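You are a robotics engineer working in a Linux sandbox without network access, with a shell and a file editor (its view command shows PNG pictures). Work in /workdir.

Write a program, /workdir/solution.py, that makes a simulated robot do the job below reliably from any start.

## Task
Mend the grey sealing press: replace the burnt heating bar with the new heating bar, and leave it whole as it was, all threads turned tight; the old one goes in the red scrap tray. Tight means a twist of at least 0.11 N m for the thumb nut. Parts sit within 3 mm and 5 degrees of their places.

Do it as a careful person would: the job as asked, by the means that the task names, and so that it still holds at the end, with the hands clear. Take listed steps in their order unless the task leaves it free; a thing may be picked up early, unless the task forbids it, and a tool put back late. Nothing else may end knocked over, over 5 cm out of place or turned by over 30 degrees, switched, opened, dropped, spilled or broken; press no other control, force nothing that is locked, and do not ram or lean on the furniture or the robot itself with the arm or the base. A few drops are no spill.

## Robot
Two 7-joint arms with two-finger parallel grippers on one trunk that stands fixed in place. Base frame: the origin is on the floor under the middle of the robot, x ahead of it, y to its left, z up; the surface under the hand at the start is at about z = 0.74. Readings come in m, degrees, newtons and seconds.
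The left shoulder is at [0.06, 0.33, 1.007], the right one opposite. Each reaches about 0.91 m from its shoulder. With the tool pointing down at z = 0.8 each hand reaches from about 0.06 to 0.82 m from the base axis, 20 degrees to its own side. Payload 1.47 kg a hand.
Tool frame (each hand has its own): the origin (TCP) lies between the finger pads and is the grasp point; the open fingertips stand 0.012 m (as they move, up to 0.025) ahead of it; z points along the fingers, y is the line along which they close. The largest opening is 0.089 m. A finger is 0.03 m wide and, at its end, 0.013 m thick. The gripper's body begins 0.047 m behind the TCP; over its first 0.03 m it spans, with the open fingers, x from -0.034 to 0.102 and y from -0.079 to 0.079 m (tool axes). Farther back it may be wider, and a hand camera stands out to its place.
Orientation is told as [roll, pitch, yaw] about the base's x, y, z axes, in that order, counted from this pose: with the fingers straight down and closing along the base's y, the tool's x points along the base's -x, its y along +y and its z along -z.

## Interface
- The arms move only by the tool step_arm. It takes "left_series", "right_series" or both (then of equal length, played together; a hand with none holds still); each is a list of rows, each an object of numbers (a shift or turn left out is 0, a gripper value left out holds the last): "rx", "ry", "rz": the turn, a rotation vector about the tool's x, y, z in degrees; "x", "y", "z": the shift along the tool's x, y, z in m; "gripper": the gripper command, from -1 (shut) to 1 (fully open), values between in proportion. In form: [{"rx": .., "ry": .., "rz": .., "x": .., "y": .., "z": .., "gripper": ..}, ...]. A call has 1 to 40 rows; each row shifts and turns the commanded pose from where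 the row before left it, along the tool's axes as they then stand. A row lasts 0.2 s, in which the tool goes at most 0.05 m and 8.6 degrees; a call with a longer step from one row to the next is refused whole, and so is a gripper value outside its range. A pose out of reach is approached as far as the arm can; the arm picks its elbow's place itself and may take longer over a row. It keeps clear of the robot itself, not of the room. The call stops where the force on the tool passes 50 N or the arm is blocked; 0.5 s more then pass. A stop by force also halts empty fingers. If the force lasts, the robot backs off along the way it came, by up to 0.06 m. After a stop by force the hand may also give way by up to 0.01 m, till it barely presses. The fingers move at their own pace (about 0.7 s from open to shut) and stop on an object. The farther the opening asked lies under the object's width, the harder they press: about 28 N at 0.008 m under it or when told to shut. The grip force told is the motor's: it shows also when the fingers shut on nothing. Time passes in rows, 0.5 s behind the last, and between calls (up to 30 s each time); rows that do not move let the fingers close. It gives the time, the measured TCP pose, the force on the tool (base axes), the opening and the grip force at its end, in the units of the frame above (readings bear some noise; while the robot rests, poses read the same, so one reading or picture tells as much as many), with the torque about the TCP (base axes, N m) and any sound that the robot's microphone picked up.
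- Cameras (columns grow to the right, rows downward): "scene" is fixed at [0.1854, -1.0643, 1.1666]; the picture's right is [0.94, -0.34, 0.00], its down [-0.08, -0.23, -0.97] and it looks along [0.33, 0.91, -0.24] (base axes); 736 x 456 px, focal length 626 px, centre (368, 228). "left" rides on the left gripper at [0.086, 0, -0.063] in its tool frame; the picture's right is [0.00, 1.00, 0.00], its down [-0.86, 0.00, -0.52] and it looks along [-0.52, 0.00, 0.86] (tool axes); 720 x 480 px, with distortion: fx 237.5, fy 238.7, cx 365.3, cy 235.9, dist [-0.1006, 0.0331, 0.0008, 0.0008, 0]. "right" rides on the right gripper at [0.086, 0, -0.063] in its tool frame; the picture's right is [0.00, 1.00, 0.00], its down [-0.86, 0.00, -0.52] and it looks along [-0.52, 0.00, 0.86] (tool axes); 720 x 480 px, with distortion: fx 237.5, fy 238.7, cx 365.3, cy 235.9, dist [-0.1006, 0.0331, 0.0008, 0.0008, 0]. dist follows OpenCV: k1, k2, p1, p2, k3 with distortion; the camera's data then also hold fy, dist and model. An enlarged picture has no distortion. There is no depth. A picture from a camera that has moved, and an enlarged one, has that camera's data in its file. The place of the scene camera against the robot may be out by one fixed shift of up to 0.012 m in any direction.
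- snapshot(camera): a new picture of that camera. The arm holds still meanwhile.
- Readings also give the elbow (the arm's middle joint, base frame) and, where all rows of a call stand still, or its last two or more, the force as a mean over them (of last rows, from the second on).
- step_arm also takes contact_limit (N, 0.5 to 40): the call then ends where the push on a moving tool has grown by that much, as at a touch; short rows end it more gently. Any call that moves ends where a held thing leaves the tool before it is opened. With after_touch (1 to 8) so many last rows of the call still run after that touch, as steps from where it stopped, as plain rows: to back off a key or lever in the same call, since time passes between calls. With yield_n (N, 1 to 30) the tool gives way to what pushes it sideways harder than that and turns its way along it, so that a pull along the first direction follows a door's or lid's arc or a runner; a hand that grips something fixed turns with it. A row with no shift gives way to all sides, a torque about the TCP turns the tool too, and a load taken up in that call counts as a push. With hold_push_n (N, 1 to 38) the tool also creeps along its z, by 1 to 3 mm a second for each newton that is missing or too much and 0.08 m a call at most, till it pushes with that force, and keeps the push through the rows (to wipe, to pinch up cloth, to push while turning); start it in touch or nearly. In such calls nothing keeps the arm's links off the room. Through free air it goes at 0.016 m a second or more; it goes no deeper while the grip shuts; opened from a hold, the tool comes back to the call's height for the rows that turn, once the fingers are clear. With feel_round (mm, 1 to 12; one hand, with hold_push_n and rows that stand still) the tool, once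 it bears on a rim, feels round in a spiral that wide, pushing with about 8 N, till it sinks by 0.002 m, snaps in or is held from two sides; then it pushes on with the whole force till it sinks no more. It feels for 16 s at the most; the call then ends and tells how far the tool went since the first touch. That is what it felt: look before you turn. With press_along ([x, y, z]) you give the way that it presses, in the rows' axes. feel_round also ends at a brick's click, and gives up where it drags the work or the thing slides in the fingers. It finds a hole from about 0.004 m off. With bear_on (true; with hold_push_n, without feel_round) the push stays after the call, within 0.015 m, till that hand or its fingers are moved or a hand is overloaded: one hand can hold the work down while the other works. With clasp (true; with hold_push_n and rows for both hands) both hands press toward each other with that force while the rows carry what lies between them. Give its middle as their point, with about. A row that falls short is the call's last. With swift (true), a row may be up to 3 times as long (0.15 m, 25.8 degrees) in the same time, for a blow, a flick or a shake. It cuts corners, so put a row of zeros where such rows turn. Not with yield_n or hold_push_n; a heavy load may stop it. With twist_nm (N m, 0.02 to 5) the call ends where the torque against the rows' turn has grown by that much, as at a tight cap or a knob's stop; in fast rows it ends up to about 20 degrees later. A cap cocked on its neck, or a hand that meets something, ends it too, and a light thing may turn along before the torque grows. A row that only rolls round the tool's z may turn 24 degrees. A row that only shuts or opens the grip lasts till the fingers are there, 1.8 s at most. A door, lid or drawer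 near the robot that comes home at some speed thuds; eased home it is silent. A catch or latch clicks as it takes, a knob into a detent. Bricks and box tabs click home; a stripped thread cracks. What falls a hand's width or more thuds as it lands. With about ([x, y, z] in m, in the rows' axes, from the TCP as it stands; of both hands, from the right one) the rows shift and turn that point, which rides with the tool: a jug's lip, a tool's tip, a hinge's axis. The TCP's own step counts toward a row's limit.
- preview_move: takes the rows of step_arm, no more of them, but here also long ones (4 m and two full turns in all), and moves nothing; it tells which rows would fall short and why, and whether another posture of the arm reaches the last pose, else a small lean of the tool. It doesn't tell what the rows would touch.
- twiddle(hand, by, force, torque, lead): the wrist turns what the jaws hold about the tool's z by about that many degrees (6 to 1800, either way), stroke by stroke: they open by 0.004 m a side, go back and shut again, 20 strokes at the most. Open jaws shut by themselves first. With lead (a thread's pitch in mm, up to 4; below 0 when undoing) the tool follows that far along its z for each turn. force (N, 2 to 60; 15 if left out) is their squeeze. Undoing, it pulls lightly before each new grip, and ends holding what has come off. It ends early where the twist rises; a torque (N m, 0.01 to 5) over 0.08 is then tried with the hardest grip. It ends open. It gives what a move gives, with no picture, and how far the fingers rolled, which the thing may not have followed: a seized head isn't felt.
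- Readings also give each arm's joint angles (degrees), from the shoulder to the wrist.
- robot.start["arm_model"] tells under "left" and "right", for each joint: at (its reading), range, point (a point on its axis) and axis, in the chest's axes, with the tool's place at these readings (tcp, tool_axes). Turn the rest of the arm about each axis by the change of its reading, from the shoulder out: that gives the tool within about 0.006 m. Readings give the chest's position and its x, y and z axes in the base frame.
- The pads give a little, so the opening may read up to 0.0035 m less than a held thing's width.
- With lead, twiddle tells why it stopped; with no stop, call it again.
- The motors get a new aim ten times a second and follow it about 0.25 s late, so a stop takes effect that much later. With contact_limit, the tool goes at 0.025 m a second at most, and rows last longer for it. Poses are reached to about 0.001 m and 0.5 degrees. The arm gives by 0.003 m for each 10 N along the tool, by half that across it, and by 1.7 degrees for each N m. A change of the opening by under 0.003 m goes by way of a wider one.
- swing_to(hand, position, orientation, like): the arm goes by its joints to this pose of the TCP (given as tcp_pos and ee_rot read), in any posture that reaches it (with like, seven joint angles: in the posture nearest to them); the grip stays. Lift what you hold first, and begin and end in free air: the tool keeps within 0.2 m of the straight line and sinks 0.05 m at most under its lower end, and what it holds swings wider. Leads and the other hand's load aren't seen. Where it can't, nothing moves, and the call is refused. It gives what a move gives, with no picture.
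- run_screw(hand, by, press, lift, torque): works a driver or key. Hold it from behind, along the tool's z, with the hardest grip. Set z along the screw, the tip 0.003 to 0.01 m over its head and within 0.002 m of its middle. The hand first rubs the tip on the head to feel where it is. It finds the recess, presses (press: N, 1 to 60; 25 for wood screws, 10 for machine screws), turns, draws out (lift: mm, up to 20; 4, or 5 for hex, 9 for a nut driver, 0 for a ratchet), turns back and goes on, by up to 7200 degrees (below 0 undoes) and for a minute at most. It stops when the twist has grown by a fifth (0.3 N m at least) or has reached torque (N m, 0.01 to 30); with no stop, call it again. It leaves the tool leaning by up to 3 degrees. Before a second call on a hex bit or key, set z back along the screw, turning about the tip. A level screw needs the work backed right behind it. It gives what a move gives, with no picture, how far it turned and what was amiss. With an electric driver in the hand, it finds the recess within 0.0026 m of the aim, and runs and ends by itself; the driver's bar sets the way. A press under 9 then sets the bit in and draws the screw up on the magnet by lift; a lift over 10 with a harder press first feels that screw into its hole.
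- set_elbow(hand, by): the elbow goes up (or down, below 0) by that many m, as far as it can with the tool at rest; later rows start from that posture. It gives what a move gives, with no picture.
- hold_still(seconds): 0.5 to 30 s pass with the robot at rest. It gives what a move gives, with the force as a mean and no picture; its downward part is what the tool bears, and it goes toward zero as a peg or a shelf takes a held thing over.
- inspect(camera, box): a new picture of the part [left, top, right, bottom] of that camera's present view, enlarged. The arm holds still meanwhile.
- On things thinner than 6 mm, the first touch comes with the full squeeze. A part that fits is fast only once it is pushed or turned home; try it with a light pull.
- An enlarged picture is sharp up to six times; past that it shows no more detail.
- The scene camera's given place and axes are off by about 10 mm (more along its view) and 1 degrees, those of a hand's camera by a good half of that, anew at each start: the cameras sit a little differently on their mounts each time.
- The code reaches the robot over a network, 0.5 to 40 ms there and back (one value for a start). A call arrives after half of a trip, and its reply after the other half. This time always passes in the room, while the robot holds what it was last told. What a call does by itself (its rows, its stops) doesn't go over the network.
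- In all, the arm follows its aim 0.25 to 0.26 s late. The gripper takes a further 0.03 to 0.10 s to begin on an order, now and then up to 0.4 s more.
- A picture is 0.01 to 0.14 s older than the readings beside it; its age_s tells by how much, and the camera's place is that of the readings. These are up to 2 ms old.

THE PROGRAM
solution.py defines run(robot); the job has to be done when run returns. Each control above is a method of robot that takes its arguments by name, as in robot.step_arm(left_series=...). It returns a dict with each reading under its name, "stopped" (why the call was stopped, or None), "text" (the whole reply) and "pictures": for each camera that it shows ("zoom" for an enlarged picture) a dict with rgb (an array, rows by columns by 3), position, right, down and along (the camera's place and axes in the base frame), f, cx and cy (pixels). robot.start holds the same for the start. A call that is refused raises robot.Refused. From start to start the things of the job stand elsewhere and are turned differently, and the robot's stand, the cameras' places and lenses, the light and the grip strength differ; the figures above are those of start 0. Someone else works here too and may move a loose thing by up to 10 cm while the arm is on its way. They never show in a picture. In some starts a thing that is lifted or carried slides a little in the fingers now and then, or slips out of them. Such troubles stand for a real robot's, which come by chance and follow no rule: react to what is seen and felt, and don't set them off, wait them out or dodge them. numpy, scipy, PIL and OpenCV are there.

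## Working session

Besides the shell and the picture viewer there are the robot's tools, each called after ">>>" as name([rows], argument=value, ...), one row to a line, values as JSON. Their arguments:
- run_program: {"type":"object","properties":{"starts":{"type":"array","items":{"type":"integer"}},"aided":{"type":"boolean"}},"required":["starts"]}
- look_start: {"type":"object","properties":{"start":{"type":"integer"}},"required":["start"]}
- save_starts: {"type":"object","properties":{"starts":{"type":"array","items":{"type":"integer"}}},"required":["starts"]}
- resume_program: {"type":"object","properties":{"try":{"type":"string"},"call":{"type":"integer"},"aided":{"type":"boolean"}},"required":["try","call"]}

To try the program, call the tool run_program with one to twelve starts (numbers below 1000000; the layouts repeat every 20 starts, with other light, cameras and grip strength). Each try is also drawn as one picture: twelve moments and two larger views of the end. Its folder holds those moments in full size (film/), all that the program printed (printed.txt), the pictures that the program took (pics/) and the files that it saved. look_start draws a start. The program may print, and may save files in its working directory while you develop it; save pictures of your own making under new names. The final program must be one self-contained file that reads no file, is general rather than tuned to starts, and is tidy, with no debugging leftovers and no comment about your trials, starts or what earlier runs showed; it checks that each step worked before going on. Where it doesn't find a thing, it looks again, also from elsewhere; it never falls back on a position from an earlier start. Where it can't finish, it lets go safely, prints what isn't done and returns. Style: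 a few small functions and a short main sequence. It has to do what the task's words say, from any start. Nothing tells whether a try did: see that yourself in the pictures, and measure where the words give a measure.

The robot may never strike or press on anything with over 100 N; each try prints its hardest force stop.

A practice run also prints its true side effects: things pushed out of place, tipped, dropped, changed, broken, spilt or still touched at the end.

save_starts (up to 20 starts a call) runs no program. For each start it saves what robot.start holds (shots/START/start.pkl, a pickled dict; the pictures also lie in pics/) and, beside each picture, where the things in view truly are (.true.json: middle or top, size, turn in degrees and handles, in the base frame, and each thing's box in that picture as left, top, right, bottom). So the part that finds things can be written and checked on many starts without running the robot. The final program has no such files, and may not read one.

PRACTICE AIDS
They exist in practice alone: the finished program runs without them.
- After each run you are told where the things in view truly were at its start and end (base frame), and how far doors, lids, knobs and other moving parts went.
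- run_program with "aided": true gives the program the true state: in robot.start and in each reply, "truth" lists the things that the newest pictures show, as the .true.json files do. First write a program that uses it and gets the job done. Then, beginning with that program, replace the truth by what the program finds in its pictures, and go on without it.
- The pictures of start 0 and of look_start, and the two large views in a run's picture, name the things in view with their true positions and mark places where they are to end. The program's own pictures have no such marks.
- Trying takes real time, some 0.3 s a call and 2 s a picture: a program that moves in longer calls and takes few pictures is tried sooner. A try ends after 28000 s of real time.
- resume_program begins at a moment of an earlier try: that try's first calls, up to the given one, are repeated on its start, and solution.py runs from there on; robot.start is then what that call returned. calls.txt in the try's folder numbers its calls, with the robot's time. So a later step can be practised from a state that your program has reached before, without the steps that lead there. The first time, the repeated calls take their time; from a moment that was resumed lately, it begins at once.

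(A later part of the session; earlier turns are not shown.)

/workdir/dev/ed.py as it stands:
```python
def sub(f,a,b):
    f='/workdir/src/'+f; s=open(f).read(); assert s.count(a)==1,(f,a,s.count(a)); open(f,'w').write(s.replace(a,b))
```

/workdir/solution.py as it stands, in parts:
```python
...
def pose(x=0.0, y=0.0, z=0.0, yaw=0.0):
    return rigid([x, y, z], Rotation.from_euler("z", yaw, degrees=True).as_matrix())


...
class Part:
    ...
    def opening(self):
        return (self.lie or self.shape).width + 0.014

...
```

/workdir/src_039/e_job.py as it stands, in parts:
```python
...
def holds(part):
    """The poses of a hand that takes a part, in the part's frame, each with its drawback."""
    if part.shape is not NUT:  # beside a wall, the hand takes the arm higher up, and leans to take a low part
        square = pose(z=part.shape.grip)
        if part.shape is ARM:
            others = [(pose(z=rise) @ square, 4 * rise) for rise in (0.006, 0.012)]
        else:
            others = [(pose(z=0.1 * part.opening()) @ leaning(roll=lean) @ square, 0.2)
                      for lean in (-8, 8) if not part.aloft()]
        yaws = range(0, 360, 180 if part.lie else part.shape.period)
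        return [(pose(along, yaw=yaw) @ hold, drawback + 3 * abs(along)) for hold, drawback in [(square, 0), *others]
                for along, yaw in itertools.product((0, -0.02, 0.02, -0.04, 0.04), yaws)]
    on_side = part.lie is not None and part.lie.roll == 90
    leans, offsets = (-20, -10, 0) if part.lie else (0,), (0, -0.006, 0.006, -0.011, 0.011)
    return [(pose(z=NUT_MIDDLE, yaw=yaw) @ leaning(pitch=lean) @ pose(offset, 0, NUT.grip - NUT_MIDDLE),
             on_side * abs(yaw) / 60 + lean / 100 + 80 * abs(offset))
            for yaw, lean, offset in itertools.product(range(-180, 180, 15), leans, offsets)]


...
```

```bash
cd /workdir; sed -n 300,355p src/e_job.py; cat dev/hook.py; cat lg.sh ev.sh; ls dev runs | head -150
```

```text
def carry(bench, hand, target):
    """Take the held part to above a pose of the hand, no higher than it needs to clear what lies on the way."""
    path = [hand.aim]
    for station in hand.route(target):
        path += stages(path[-1], station, 0.02, 7)
    shape, relief = hand.part.shape, widened(bench.relief(hand.part), 0.026)
    lowest = np.vstack([carried(hand.held, shape.spine() - 0.12 * shape.extent[1] * UP), gripper_underside(0)])
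    rises = [np.max(read_off(relief, points) - points[:, 2]) + 0.014 for points in (carried(at, lowest) for at in path)]
    heights = np.pad([at[2, 3] + rise for at, rise in zip(path, rises)], 1, "edge")
    heights = np.max([heights[:-2], heights[1:-1], heights[2:]], axis=0)
    hand.go(*(pose(z=z - at[2, 3]) @ at for at, z in zip(path, heights)), pace=0.025)


def put(bench, hand, goal, seated=False):
    """Lower the held part to a frame, by sight and then by touch, and let go of it there."""
    part, shape, relief = hand.part, hand.part.shape, widened(bench.relief(hand.part), 0.01)

    def trouble(frame):
        at = frame @ np.linalg.inv(hand.held)
        return (hand.strain(at) + abs(hand.wind(at) - hand.wind(hand.aim)) / 3000
                + 0.02 * crowding(relief, at, gripper_underside(hand.width)))

    goal = min((goal @ turn for turn in shape.turns()), key=trouble)
    clear = pose(z=0.035 if shape is ARM else 0.02)
    carry(bench, hand, goal @ np.linalg.inv(hand.held))
    if hand.slide(clear @ goal @ np.linalg.inv(hand.held), pace=0.01, contact_limit=6):
        bench.strike_off(goal)
        part.tried += (hand.pose,)
        if seated or len(part.tried) < 3:  # a part that touches early everywhere hangs askew, and is down
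            raise Trouble(f"something is in the way of the {part.name}")
    if seated:
        views = hand.close_views(shape, hand.pose @ hand.held, shape.sights)
        frame = best_fit(shape.outlines, views, hand.pose @ hand.held, IN_FINGERS)
        if agreement(shape.outlines, frame, views) > 0.6:
            hand.held = np.linalg.inv(hand.pose) @ frame
        hand.settle(clear @ goal @ np.linalg.inv(hand.held))
    target = goal @ np.linalg.inv(hand.held)
    touched = hand.slide(pose(z=-0.012) @ target, pace=0.002, contact_limit=4)
    if seated and shape is not ARM and hand.pose[2, 3] > target[2, 3] + 0.002:
        hand.play([np.zeros(6)] * 3, hold_push_n=4, feel_round=4)
    if seated and (not touched or hand.pose[2, 3] > target[2, 3] + (0.008 if shape is ARM else 0.003)):
        raise Trouble(f"the {part.name} does not go down into its place")
    part.frame = goal
    let_go(hand)


def lay_down(bench, hand):
    """Lay the held part on free table nearby; a part that is only to wait may wait there."""
    place = choose_parking(bench, hand.part, levelled(hand.aim @ hand.held), [hand])
    if hand.part.parking is not None:
        hand.part.parking = place
    put(bench, hand, place)




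# ---- dev hook
import pickle, builtins, traceback
_log = open('log.txt', 'w')
def log(*a): builtins.print(*a, file=_log, flush=True)
def print(*a): log('PRINT', *a); builtins.print(f"[#{Spy.me.n}]", *a)
np.set_printoptions(precision=4, suppress=True, linewidth=200)
CAP = 1300
class Spy:
    def __init__(s, robot): Spy.me = s; s.robot, s.start, s.Refused, s.n, s.pics, s.last, s.tag, s.truth, s.fits = robot, robot.start, robot.Refused, 0, [], robot.start, '', {}, []; s.drop, s.drops = False, 0; s.rng = np.random.default_rng(int(robot.start['pictures'].get('left', {'rgb': np.zeros(1)})['rgb'].sum()))
    def __getattr__(s, name):
        def call(**k):
            if s.n > CAP: raise RuntimeError('call cap')
            if s.drop and name == 'step_arm':
                s.drop = False; key = next(a for a in k if 'series' in a); rows = [dict(r) for r in k[key][:s.rng.integers(len(k[key])) + 1]]
                rows[-1]['gripper'] = 2 * (s.last[key[:-7] + '_gripper_width'] + 0.008) / OPEN - 1
                s.n += 1; s.robot.step_arm(**{key: rows}); k = {key: [{'gripper': -1}]}; print('INJECTED DROP after row', len(rows))
            s.n += 1; r = getattr(s.robot, name)(**k)
            if 'time_s' in r: s.last = r
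            if r.get('truth'): s.truth = r['truth']
            if name == 'inspect':
                r['pictures']['zoom']['idx'] = len(s.pics); pic = dict(r['pictures']['zoom']); pic.pop('rgb'); side = k['camera']
                s.pics.append(dict(pic, n=s.n, tag=s.tag, side=side, box=k['box'], p=s.last.get(side + '_tcp_pos'), rot=s.last.get(side + '_ee_rot'), w=s.last.get(side + '_gripper_width'), truth=r.get('truth')))
            elif name == 'swing_to': log(f"  #{s.n} SWING {k['hand']}", r[k['hand'] + '_joint angles'], r[k['hand'] + '_tcp_pos'])
            elif name == 'step_arm':
                side = 'left' if 'left_series' in k else 'right'; g = lambda n: np.array(r[side + '_' + n]); rows = k[side + '_series']
                opt = {a: b for a, b in k.items() if 'series' not in a}
                extra = [l[:160] for l in r['text'].split('\n') if not l.startswith(('left_', 'right_', 'chest', 'time', 'stopped')) and 'joints allow' not in l]
                log(f"  #{s.n} t={r['time_s']} {side[0]} {len(rows)}{' g' if 'gripper' in rows[0] else ''} {opt or ''} p={g('tcp_pos')} r={g('ee_rot')} F={g('contact_force')} Tz={g('torque')[2]} w={g('gripper_width')} q={g('joint angles')[:3]} {'STOP ' + r['stopped'][:90] if r['stopped'] else ''} {extra or ''}")
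            return r
        return call
def _fmt(f): return f"{(f[:3, 3] * 1000).round(1)} {Rotation.from_matrix(f[:3, :3]).as_euler('xyz', degrees=True).round(1)}"
_view_init = View.__init__
def _vi(self, picture, camera, tint): _view_init(self, picture, camera, tint); self.idx, self.tint, self.hidden = picture['idx'], tint, []
View.__init__ = _vi
_hide = View.hide
def _hd(self, points): _hide(self, points); self.hidden.append(points)
View.hide = _hd
_fit = fit
def fit(outlines, views, start, freedom, reach):
    frame = _fit(outlines, views, start, freedom, reach); s = Spy.me
    name = next((k for k, v in globals().items() if isinstance(v, Shape) and v.outlines is outlines), 'FINGERS')
    want = dict(ARM='cloth cover|press arm', COVER='cloth cover', NEW_BAR='new heating bar', OLD_BAR='burnt heating bar', NUT='thumb nut', TRAY='red scrap tray', PINS='grey press body', NUTS='thumb nut').get(name, '').split('|')
    tr = [t for t in s.truth if t['name'] in want and 'centre' in t]
    log(f"FIT {len(s.fits)} {name} {'hand' if freedom is IN_FINGERS else 'flat' if freedom is FLAT else 'loose'} {_fmt(frame)} moved {(between(start, frame)[:3] * 1000).round(1)} agree {[round(float(agreement([o], frame, views)), 2) for o in outlines]}", [(t['centre'], t['yaw'], t['tilt']) for t in tr])
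    s.fits.append(dict(name=name, start=start, frame=frame, freedom=freedom, n=s.n, views=[(v.idx, v.camera, v.tint, v.hidden) for v in views], truth=s.truth))
    return frame
def _name_of(marks):
    for k, v in globals().items():
        if isinstance(v, Shape):
            if v.marks is marks: return k
            for l in v.lies:
                if l.marks is marks: return f'{k}/{l.roll}'
_cands = candidates
def candidates(bench, part, views, fallen, barred):
    r = list(_cands(bench, part, views, fallen, barred))
    log('SEARCH', part.name, [v.idx for v in views], ' | '.join('%.2f %s %s %d' % (s, l and l.roll, (f[:3, 3] * 1000).round().astype(int), yaw_of(f)) for s, f, l in sorted(r, key=lambda c: -c[0])[:3]))
    return r
_home = home_in
def home_in(marks, views, guess, overhang):
    r = _home(marks, views, guess, overhang); s = Spy.me
    log('HOME', _name_of(marks), '%.2f' % r[0], _fmt(r[1]), [v.idx for v in views])
    s.fits.append(dict(name='HOME ' + _name_of(marks), start=guess, frame=r[1], freedom=None, n=s.n, views=[(v.idx, v.camera, v.tint, v.hidden) for v in views], truth=s.truth))
    return r
def _truth_of(part):
    want = part.name.replace('scrap tray', 'red scrap tray')
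    return [(t['centre'], t['yaw'], t['tilt']) for t in Spy.me.truth if t['name'] == want and 'centre' in t]
def _wrap(name):
    f = globals()[name]
    def g(*a, **k):
        log(f"STEP {name} #{Spy.me.n} t={Spy.me.last['time_s']}", [(x.name + (f' lie {x.lie.roll}' if x.lie else '') + ('' if x.frame is None else ' ' + _fmt(x.frame))) if isinstance(x, Part) else x.side if isinstance(x, Hand) else _fmt(x) for x in a if isinstance(x, (Part, Hand)) or (isinstance(x, np.ndarray) and x.shape == (4, 4))])
        r = f(*a, **k)
        if name == 'peer': log('PEER', _fmt(r[0]), r[1] and r[1].roll, _truth_of(a[2]))
        if name == 'choose_parking': log('PARK', _fmt(r))
        return r
    globals()[name] = g
for _n in ('move', 'put', 'pick', 'screw_down', 'peer', 'rake', 'hand_over', 'lay_aside', 'choose_parking'): _wrap(_n)
_plan = plan_parking
def plan_parking(bench, parts):
    pickle.dump(dict(grey=bench.grey, wood=bench.wood, bay=bench.bay, ground=bench.ground, frames=[p.frame for p in (bench.press, bench.tray, *bench.parts)]), open('chart.pkl', 'wb'))
    _plan(bench, parts)
DROP = {'press arm': 0.6, 'cloth cover': 0.5, 'new heating bar': 0.6, 'burnt heating bar': 0.0, 'thumb nut': 0.0}
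_carry, _seen = carry, set()
def carry(bench, hand, target):
    s = Spy.me; key = (id(hand.part), hand.part.parking is None)
    if key not in _seen and s.rng.random() < DROP.get(hand.part.name, 0): s.drop = True
    _seen.add(key)
    try: _carry(bench, hand, target)
    finally: s.drop = False
_run = run
def run(robot):
    s = Spy(robot)
    if not all(k in s.start.get('pictures', {}) for k in ('left', 'right')):
        s.start = dict(s.start, pictures={k: robot.snapshot(camera=k)['pictures'][k] for k in ('left', 'right')})
    try: _run(s)
    except Exception: log(traceback.format_exc()); raise
    finally: pickle.dump(s.pics, open('pics.pkl', 'wb')); pickle.dump(s.fits, open('fits.pkl', 'wb'))
#!/bin/bash
# lg.sh run from to
awk -v a=$2 -v b=$3 '{ if (match($0,/^  #[0-9]+/)) n=substr($0,4,RLENGTH-3)+0; if (n>=a && n<=b) print }' /workdir/runs/$1/log.txt | sed -e "s/contact_limit/cl/; s/stopped in row/row/; s/the force on the tool changed by as much as was asked.*/force/; s/  */ /g; s/\[ /[/g; s/ \]/]/g" | cut -c1-${4:-210}
#!/bin/bash
# ev.sh run from to [width]: events only
./lg.sh $1 $2 $3 ${4:-200} | grep -v '^ #[0-9]* t=' | grep -v "SWING\|^FIT [0-9]* [A-Z_]* flat\|STEP empty\|STEP choose" | sed -e 's/^FIT [0-9]* //; s/moved \[[^]]*\] //; s/press arm/arm/g; s/thumb nut/nut/g; s/heating bar/bar/g; s/cloth cover/cover/g; s/\[-*0\. -*0\. /[/g'
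dev:
b1.py
b2.py
b3.py
ba.py
ba2.py
ba3.py
ba4.py
ba5.py
c1.pkl
c1.py
c2.pkl
c2.py
c3.pkl
c3.py
c3e.pkl
c4.pkl
c4.py
c5.py
c6.py
cal.pkl
cal6.pkl
col.py
col2.py
d1.py
ds.py
e1.py
e10.py
e11.py
e12.py
e2.py
e3.py
e34.py
e35.py
e36.py
e37.py
e38.py
e4.py
e5.py
e6.py
e7.py
e8.py
e9.py
ed.py
eyes.pkl
fing.pkl
fingfit.pkl
fl.py
fl2.py
fl3.py
fl4.py
flip.py
hook.py
inhand.py
k1.py
lies.py
lv.py
m1.py
n1.py
o1.py
p1.py
p2.py
p3.py
pe.py
r1.py
r2.py
r3.py
r4.py
rays.pkl
refit.py
show.py
sp.py
st1.py
st2.py
t1.py
t10.py
t11.py
t2.py
t5.py
t6.py
t7.py
t8.py
tray.py
vlib.py
wid.py
x1.py
x10.py
x11.py
x2.py
x3.py
x4.py
x5.py
x6.py
x7.py
x8.py
x9.py
xlib.py
xres.py

runs:
002_start3
003_start3
004_start3
005_start3
006_start3
007_start3
008_start23
008_start3
008_start43
009_start23
009_start3
010_start3
011_start1
011_start12
011_start20
011_start3
012_start1
012_start3
012_start5
012_start6
013_start1
013_start3
013_start5
013_start6
014_start1
014_start3
014_start5
014_start6
015_start0
015_start1
015_start10
015_start11
015_start2
015_start3
015_start4
015_start5
015_start6
015_start7
015_start8
015_start9
016_start0
016_start1
016_start12
016_start14
016_start3
016_start6
017_start6
018_start0
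018_start1
018_start12
```

```bash
cd /workdir; ./lg.sh 038_start330 196 214 230; echo ------; ./lg.sh 038_start339 108 121 230
```

```text
 #196 t=313.6 r 1 g p=[0.4653 -0.0041 0.7732] r=[0. -0.1 1.6] F=[-1.7 -0.7 5.2] Tz=-0.03 w=0.0 q=[7.8 30.7 32.4] 
 #197 t=315.7 r 8 p=[0.4633 -0.0028 0.8975] r=[0.1 0. 1.6] F=[0.1 0.1 -0.9] Tz=0.02 w=0.0 q=[1.9 17.2 40.3] 
 #198 t=317.0 r 1 g p=[0.4637 -0.0036 0.8977] r=[0.1 -0.1 1.6] F=[0.2 0.9 -0.8] Tz=-0.01 w=0.0891 q=[1.8 17.1 40.2] 
 #199 t=320.4 r 14 p=[0.4091 0.0206 0.8969] r=[0.1 0. -88.2] F=[0.7 0. 0.3] Tz=-0.03 w=0.0891 q=[14.6 10.7 31.9] 
 #203 t=323.1 r 2 p=[0.4702 0.0206 0.8981] r=[0. 0. -88.3] F=[-0.2 0. -0.7] Tz=0.02 w=0.0891 q=[14.2 19.2 29.2] 
FIT 46 NEW_BAR loose [472.9 -3.6 739.4] [0.3 0.1 91.3] moved [0.3 -1.7 -0.6] agree [1.0, 1.0] [([0.473, -0.003, 0.744], -89.0, 0)]
FIT 47 NEW_BAR loose [472.9 -3.6 739.4] [0.3 0.1 91.3] moved [0.3 -1.7 -0.6] agree [1.0, 1.0] [([0.473, -0.003, 0.744], -89.0, 0)]
FIT 48 NEW_BAR loose [472.9 -3.6 739.4] [0.3 0.1 91.3] moved [0.3 -1.7 -0.6] agree [1.0, 1.0] [([0.473, -0.003, 0.744], -89.0, 0)]
FIT 49 NEW_BAR flat [472.8 -3.4 740.] [0. -0. 91.4] moved [0.2 0.1 -0.] agree [1.0, 1.0] [([0.473, -0.003, 0.744], -89.0, 0)]
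STEP pick #206 t=324.2 ['right', 'new heating bar [472.8 -3.4 740.] [0. -0. 91.4]', '[469. -3.5 769.5] [8. 0. -88.6]']
 #207 t=325.7 r 2 p=[0.4683 -0.0048 0.8982] r=[7.9 -0.1 -88.4] F=[0.4 -0.1 0.6] Tz=-0.04 w=0.0891 q=[13.1 11.5 28.2] 
 #208 t=326.8 r 1 g p=[0.468 -0.0039 0.8984] r=[7.9 -0.1 -88.4] F=[-0.5 0.2 0.3] Tz=-0.03 w=0.0274 q=[13.2 11.5 28.3] 
 #209 t=331.5 r 11 {'cl': 10} p=[0.4685 -0.0034 0.7946] r=[7.9 -0.1 -88.3] F=[0.4 0.3 -0.1] Tz=0.0 w=0.0274 q=[17.1 23.3 23.1] 
 #210 t=332.2 r 1 p=[0.4686 -0.0034 0.7948] r=[7.9 -0.1 -88.4] F=[0.2 -0.3 0.3] Tz=0.02 w=0.0274 q=[17.1 23.3 23.1] 
 #211 t=334.2 r 7 {'cl': 6} p=[0.4664 -0.0022 0.769] r=[7.9 -0.1 -88.4] F=[-0.1 -0.4 -0.4] Tz=0.02 w=0.0274 q=[18.8 26.5 21.] 
 #212 t=335.1 r 1 g p=[0.4681 -0.0013 0.7727] r=[8.3 0.1 -88.8] F=[1.2 -0.2 5.4] Tz=-0.03 w=0.0 q=[18.9 26.1 20.9] 
PRINT the fingers missed the new heating bar; trying again
 #213 t=335.8 l 1 g p=[0.3601 0.4503 1.0604] r=[-0.1 -0.1 59.6] F=[1. -0.3 0.] Tz=-0.01 w=0.0886 q=[-21.7 -30.5 -0.1] 
 #214 t=337.3 r 1 g p=[0.468 -0.0013 0.7728] r=[8.3 0.1 -88.8] F=[0.3 0.7 0.2] Tz=0.01 w=0.0245 q=[18.9 26.1 21.] 
------
 #109 t=162.0 r 2 p=[0.5331 -0.0461 0.8996] r=[-0.1 0.2 -74.9] F=[0.3 0.1 -0.1] Tz=-0.03 w=0.0888 q=[-8.7 26.1 46.] 
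FIT 27 NEW_BAR loose [539.2 -68.7 739.9] [0.3 -0. 106.2] moved [1.5 0.4 -0.1] agree [1.0, 0.98] [([0.539, -0.069, 0.744], -74.0, 0)]
FIT 28 NEW_BAR loose [539.2 -68.7 739.9] [0.3 -0. 106.2] moved [1.5 0.4 -0.1] agree [1.0, 0.98] [([0.539, -0.069, 0.744], -74.0, 0)]
FIT 29 NEW_BAR loose [539.2 -68.7 739.9] [0.4 -0. 106.2] moved [1.5 0.4 -0.1] agree [1.0, 0.98] [([0.539, -0.069, 0.744], -74.0, 0)]
FIT 30 NEW_BAR flat [539.3 -68.6 740.] [0. -0. 106.2] moved [0.1 -0. -0.] agree [1.0, 1.0] [([0.539, -0.069, 0.744], -74.0, 0)]
STEP pick #112 t=163.0 ['right', 'new heating bar [539.3 -68.6 740.] [0. -0. 106.2]', '[535.6 -69.6 769.5] [8. 0. -73.8]']
 #113 t=166.6 r 12 p=[0.3591 -0.4495 1.0613] r=[0.1 -0.2 -60.1] F=[-0.3 -0.2 0.7] Tz=0.05 w=0.0888 q=[-35.1 -31.5 10.1] 
 #114 t=170.3 r 12 p=[0.5348 -0.0709 0.8991] r=[8. -0.1 -73.8] F=[0.4 -0.7 -0.1] Tz=-0.02 w=0.0888 q=[-17.5 18.8 50.2] 
 #115 t=172.4 r 1 g p=[0.5339 -0.0696 0.8992] r=[8. -0.1 -73.8] F=[0.2 0.1 -0.6] Tz=-0.02 w=0.0275 q=[-17.3 18.8 50.2] 
 #116 t=177.1 r 11 {'cl': 10} p=[0.5346 -0.0696 0.794] r=[8. -0.1 -73.7] F=[0.6 0.9 0.3] Tz=0.03 w=0.0275 q=[-9. 30.2 39.5] 
 #117 t=177.8 r 1 p=[0.5347 -0.0698 0.7943] r=[8. -0.1 -73.8] F=[0.3 0.8 0.3] Tz=0.01 w=0.0275 q=[-9. 30.2 39.5] 
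 #118 t=179.7 r 7 {'cl': 6} p=[0.5357 -0.0701 0.7694] r=[8. -0.1 -73.8] F=[0.4 0.3 0.5] Tz=0.01 w=0.0275 q=[-6.7 33.2 36.5] 
 #119 t=181.0 r 1 g p=[0.5366 -0.0689 0.7727] r=[8.3 0. -73.8] F=[-0.7 -0.9 7.] Tz=0.01 w=0.0 q=[-6.9 32.9 36.8] 
PRINT the fingers missed the new heating bar; trying again
 #120 t=181.7 l 1 g p=[0.3603 0.4494 1.0599] r=[-0.1 -0.2 60.1] F=[0.2 -0.1 0.9] Tz=-0.02 w=0.0886 q=[-18.6 -30.7 -2.3] 
 #121 t=183.1 r 1 g p=[0.5363 -0.069 0.7727] r=[8.3 0. -73.8] F=[0.4 -0.4 0.6] Tz=0.01 w=0.0247 q=[-6.9 32.9 36.8] 
```

```bash
cd /workdir; ./lg.sh 038_start339 150 163 230; echo -----; ./lg.sh 038_start335 88 101 230; echo ----; ./lg.sh 038_start330 330 343 230
```

```text
 #153 t=238.7 r 13 p=[0.3598 -0.4487 1.0594] r=[0. 0. -60.1] F=[-0.2 -0.4 -0.1] Tz=-0.02 w=0.089 q=[-122. 60. 133.5] 
 #154 SWING right [-20.9, -30.6, -0.6, 130.0, -0.5, 80.5, -141.4] [0.3601, -0.4497, 1.06]
 #155 t=245.3 r 12 p=[0.5293 -0.0457 0.9011] r=[8. 0.3 -73.2] F=[0.2 -0.3 -0.3] Tz=-0.02 w=0.089 q=[1.5 15.9 32.3] 
 #156 t=246.6 r 1 g p=[0.529 -0.0466 0.9016] r=[8.1 0.4 -73.2] F=[0.1 0.6 -0.2] Tz=-0.02 w=0.0277 q=[1.4 15.6 32.4] 
 #157 t=251.3 r 11 {'cl': 10} p=[0.5286 -0.0464 0.7966] r=[8.1 0.4 -73.1] F=[-0.3 0.1 0.6] Tz=-0.03 w=0.0277 q=[4.1 27.3 28.3] 
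 #158 t=252.0 r 1 p=[0.5285 -0.0464 0.7965] r=[8.1 0.4 -73.1] F=[-0.3 0.5 -0.3] Tz=0.01 w=0.0277 q=[4.1 27.3 28.3] 
 #159 t=252.8 r 1 p=[0.5287 -0.0461 0.7954] r=[7.8 0. -73.2] F=[-0.6 -0.8 -0.1] Tz=-0.01 w=0.0277 q=[4.5 27.5 28.] 
 #160 t=254.7 r 7 {'cl': 6} p=[0.5279 -0.0464 0.7704] r=[7.8 0. -73.1] F=[0.5 -0.2 0.8] Tz=-0.02 w=0.0277 q=[6.1 30.5 25.9] 
 #161 t=256.0 r 1 g p=[0.5283 -0.0457 0.7726] r=[7.9 0. -73.1] F=[-0.1 0. 3.6] Tz=0.0 w=0.0003 q=[6. 30.3 26.] 
PRINT the fingers missed the new heating bar; trying again
 #162 t=256.7 l 1 g p=[0.3603 0.4494 1.0598] r=[-0.1 -0.2 60.1] F=[0.4 -0.2 0.2] Tz=-0.01 w=0.0886 q=[-18.5 -30.7 -2.4] 
 #163 t=257.6 r 1 g p=[0.5276 -0.0463 0.7715] r=[8. 0. -73.1] F=[-0.4 0.4 2.8] Tz=-0.02 w=0.0249 q=[6. 30.3 25.9] 
-----
 #90 t=117.0 l 2 p=[0.4588 0.0619 0.9001] r=[0.2 0. 82.] F=[0.2 0.2 -0.2] Tz=0.0 w=0.0887 q=[-7.2 8.7 42.4] 
FIT 24 NEW_BAR loose [461. 91. 774.9] [-0.1 0.1 81.7] moved [2.5 0.8 0.4] agree [0.05, 0.0] [([0.462, 0.089, 0.744], -98.0, 0)]
FIT 25 NEW_BAR loose [461.1 88.8 744.2] [0.2 -2.7 82.3] moved [0.3 0.4 -30.3] agree [1.0, 0.14] [([0.462, 0.089, 0.744], -98.0, 0)]
FIT 26 NEW_BAR loose [461.6 88.3 740.] [0.3 0.2 81.9] moved [-0.1 -0.1 -34.6] agree [1.0, 1.0] [([0.462, 0.089, 0.744], -98.0, 0)]
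FIT 27 NEW_BAR flat [461.6 88.2 740.] [0. 0. 81.9] moved [-0.1 -0. -0.] agree [1.0, 1.0] [([0.462, 0.089, 0.744], -98.0, 0)]
STEP pick #93 t=118.0 ['left', 'new heating bar [461.6 88.2 740.] [0. 0. 81.9]', '[457.9 88.8 769.5] [-8. 0. 81.9]']
 #94 t=119.7 l 2 p=[0.4576 0.0891 0.9] r=[-8.1 0. 82.] F=[0.9 0.2 -0.5] Tz=0.04 w=0.0887 q=[-9.3 -1.1 41.7] 
 #95 t=120.8 l 1 g p=[0.4575 0.089 0.8999] r=[-8.1 -0.1 82.] F=[0. 0.4 0.2] Tz=-0.03 w=0.0277 q=[-9.3 -1.1 41.7] 
 #96 t=125.5 l 11 {'cl': 10} p=[0.458 0.0892 0.7937] r=[-8.1 -0.1 81.9] F=[-0.3 -0.3 0.2] Tz=-0.02 w=0.0277 q=[-3.8 15.6 34.3] 
 #97 t=126.2 l 1 p=[0.4579 0.0892 0.7937] r=[-8.1 -0.1 82.] F=[-0.4 -0.5 -0.6] Tz=-0.05 w=0.0277 q=[-3.8 15.6 34.3] 
 #98 t=128.1 l 7 {'cl': 6} p=[0.4574 0.089 0.7691] r=[-8.1 -0.1 82.] F=[1.5 -0.2 0.1] Tz=0.03 w=0.0277 q=[-3.1 20. 32.7] 
 #99 t=129.2 l 1 g p=[0.4593 0.0879 0.7725] r=[-8.5 0. 82.] F=[1.5 -0.4 7.2] Tz=-0.02 w=0.0 q=[-3.2 19.6 32.9] 
PRINT the fingers missed the new heating bar; trying again
 #100 t=130.5 l 1 g p=[0.4589 0.088 0.7726] r=[-8.5 0. 81.9] F=[-0.5 0.7 -0.4] Tz=-0.02 w=0.025 q=[-3.2 19.5 32.9] 
 #101 t=132.6 l 8 p=[0.4572 0.0895 0.9005] r=[-8.1 -0.2 82.] F=[0.4 -0.7 -0.5] Tz=0.0 w=0.025 q=[-11.7 -1.2 44.] 
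----
 #331 t=528.0 r 2 p=[0.4616 0.0218 0.899] r=[-0.3 -0.2 -88.4] F=[0.2 -0.2 0.] Tz=-0.01 w=0.0889 q=[-84.1 -31.6 115.8] 
FIT 73 NEW_BAR loose [461.5 -0.7 741.5] [-0. -0.5 -88.3] moved [0.6 -0.6 1.5] agree [0.11, 0.17] [([0.467, -0.006, 0.744], 92.0, 0)]
FIT 74 NEW_BAR loose [463.7 -7.3 739.7] [-0. 0.5 -85.2] moved [7.2 1.5 -0.3] agree [0.12, 1.0] [([0.467, -0.006, 0.744], 92.0, 0)]
FIT 75 NEW_BAR loose [467.4 -6.4 739.2] [-0. -0.4 -87.9] moved [6.4 5.1 -0.8] agree [1.0, 1.0] [([0.467, -0.006, 0.744], 92.0, 0)]
FIT 76 NEW_BAR flat [467.3 -6.2 740.] [0. -0. -87.8] moved [-0.2 -0.1 -0.] agree [1.0, 1.0] [([0.467, -0.006, 0.744], 92.0, 0)]
STEP pick #334 t=529.0 ['right', 'new heating bar [467.3 -6.2 740.] [0. -0. -87.8]', '[462.8 13.7 769.5] [8. -0. -87.8]']
 #335 t=533.5 r 13 p=[0.3597 -0.4449 1.0609] r=[0. -0.3 -60.] F=[0.1 0.3 -0.2] Tz=0.03 w=0.0889 q=[-39. -32.2 13.6] 
 #336 t=536.8 r 13 p=[0.4654 0.0171 0.8985] r=[8. 0. -87.9] F=[0.1 0.1 -1.] Tz=-0.02 w=0.0889 q=[-75.1 -30.1 110.1] 
 #337 t=538.2 r 1 g p=[0.4654 0.0169 0.8985] r=[8. 0.1 -87.9] F=[-0.4 -0.7 0.3] Tz=0.0 w=0.0275 q=[-75.1 -30. 110.] 
 #338 t=542.9 r 11 {'cl': 10} p=[0.4617 0.0138 0.7951] r=[8. 0.1 -87.9] F=[0.6 0.2 -0.4] Tz=-0.01 w=0.0275 q=[-84.2 -38.2 123.5] 
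 #339 t=543.6 r 1 p=[0.4617 0.0137 0.7953] r=[8. 0.1 -87.9] F=[0.3 0.1 0.] Tz=-0.03 w=0.0275 q=[-84.1 -38.2 123.5] 
 #340 t=545.5 r 7 {'cl': 6} p=[0.4618 0.0146 0.7706] r=[8. 0. -87.9] F=[0.3 0.1 -0.3] Tz=0.0 w=0.0275 q=[-86.7 -40.8 127.] 
 #341 t=546.6 r 1 g p=[0.4617 0.015 0.7723] r=[8.1 0. -87.9] F=[0.4 1.3 3.8] Tz=0.02 w=0.0 q=[-86.4 -40.7 126.8] 
PRINT the fingers missed the new heating bar; trying again
 #342 t=547.4 l 1 g p=[0.3595 0.4473 1.0576] r=[0.2 0.1 59.7] F=[-0.2 0.3 0.2] Tz=-0.01 w=0.0886 q=[-21.2 -30.6 -0.1] 
 #343 t=548.3 r 1 g p=[0.4609 0.0147 0.7717] r=[8.2 0. -87.9] F=[-0.5 -0.1 3.6] Tz=0.02 w=0.0247 q=[-86.3 -40.6 126.8] 
```

```bash
cd /workdir/dev; python - <<'E'
from ed import sub
sub('e_job.py', "pose(z=0.1 * part.opening())", "pose(z=0.06 * part.opening())")
E
echo "DROP = {}" > x0.py; cd ..; ./xmk.sh dev/x0.py; tail -3 solution.py; grep -n "0.06 \* part" src/e_job.py
```

```text
1506 solution.py
    except Exception: log(traceback.format_exc()); raise
    finally: pickle.dump(s.pics, open('pics.pkl', 'wb')); pickle.dump(s.fits, open('fits.pkl', 'wb'))
DROP = {}
434:            others = [(pose(z=0.06 * part.opening()) @ leaning(roll=lean) @ square, 0.2)
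```

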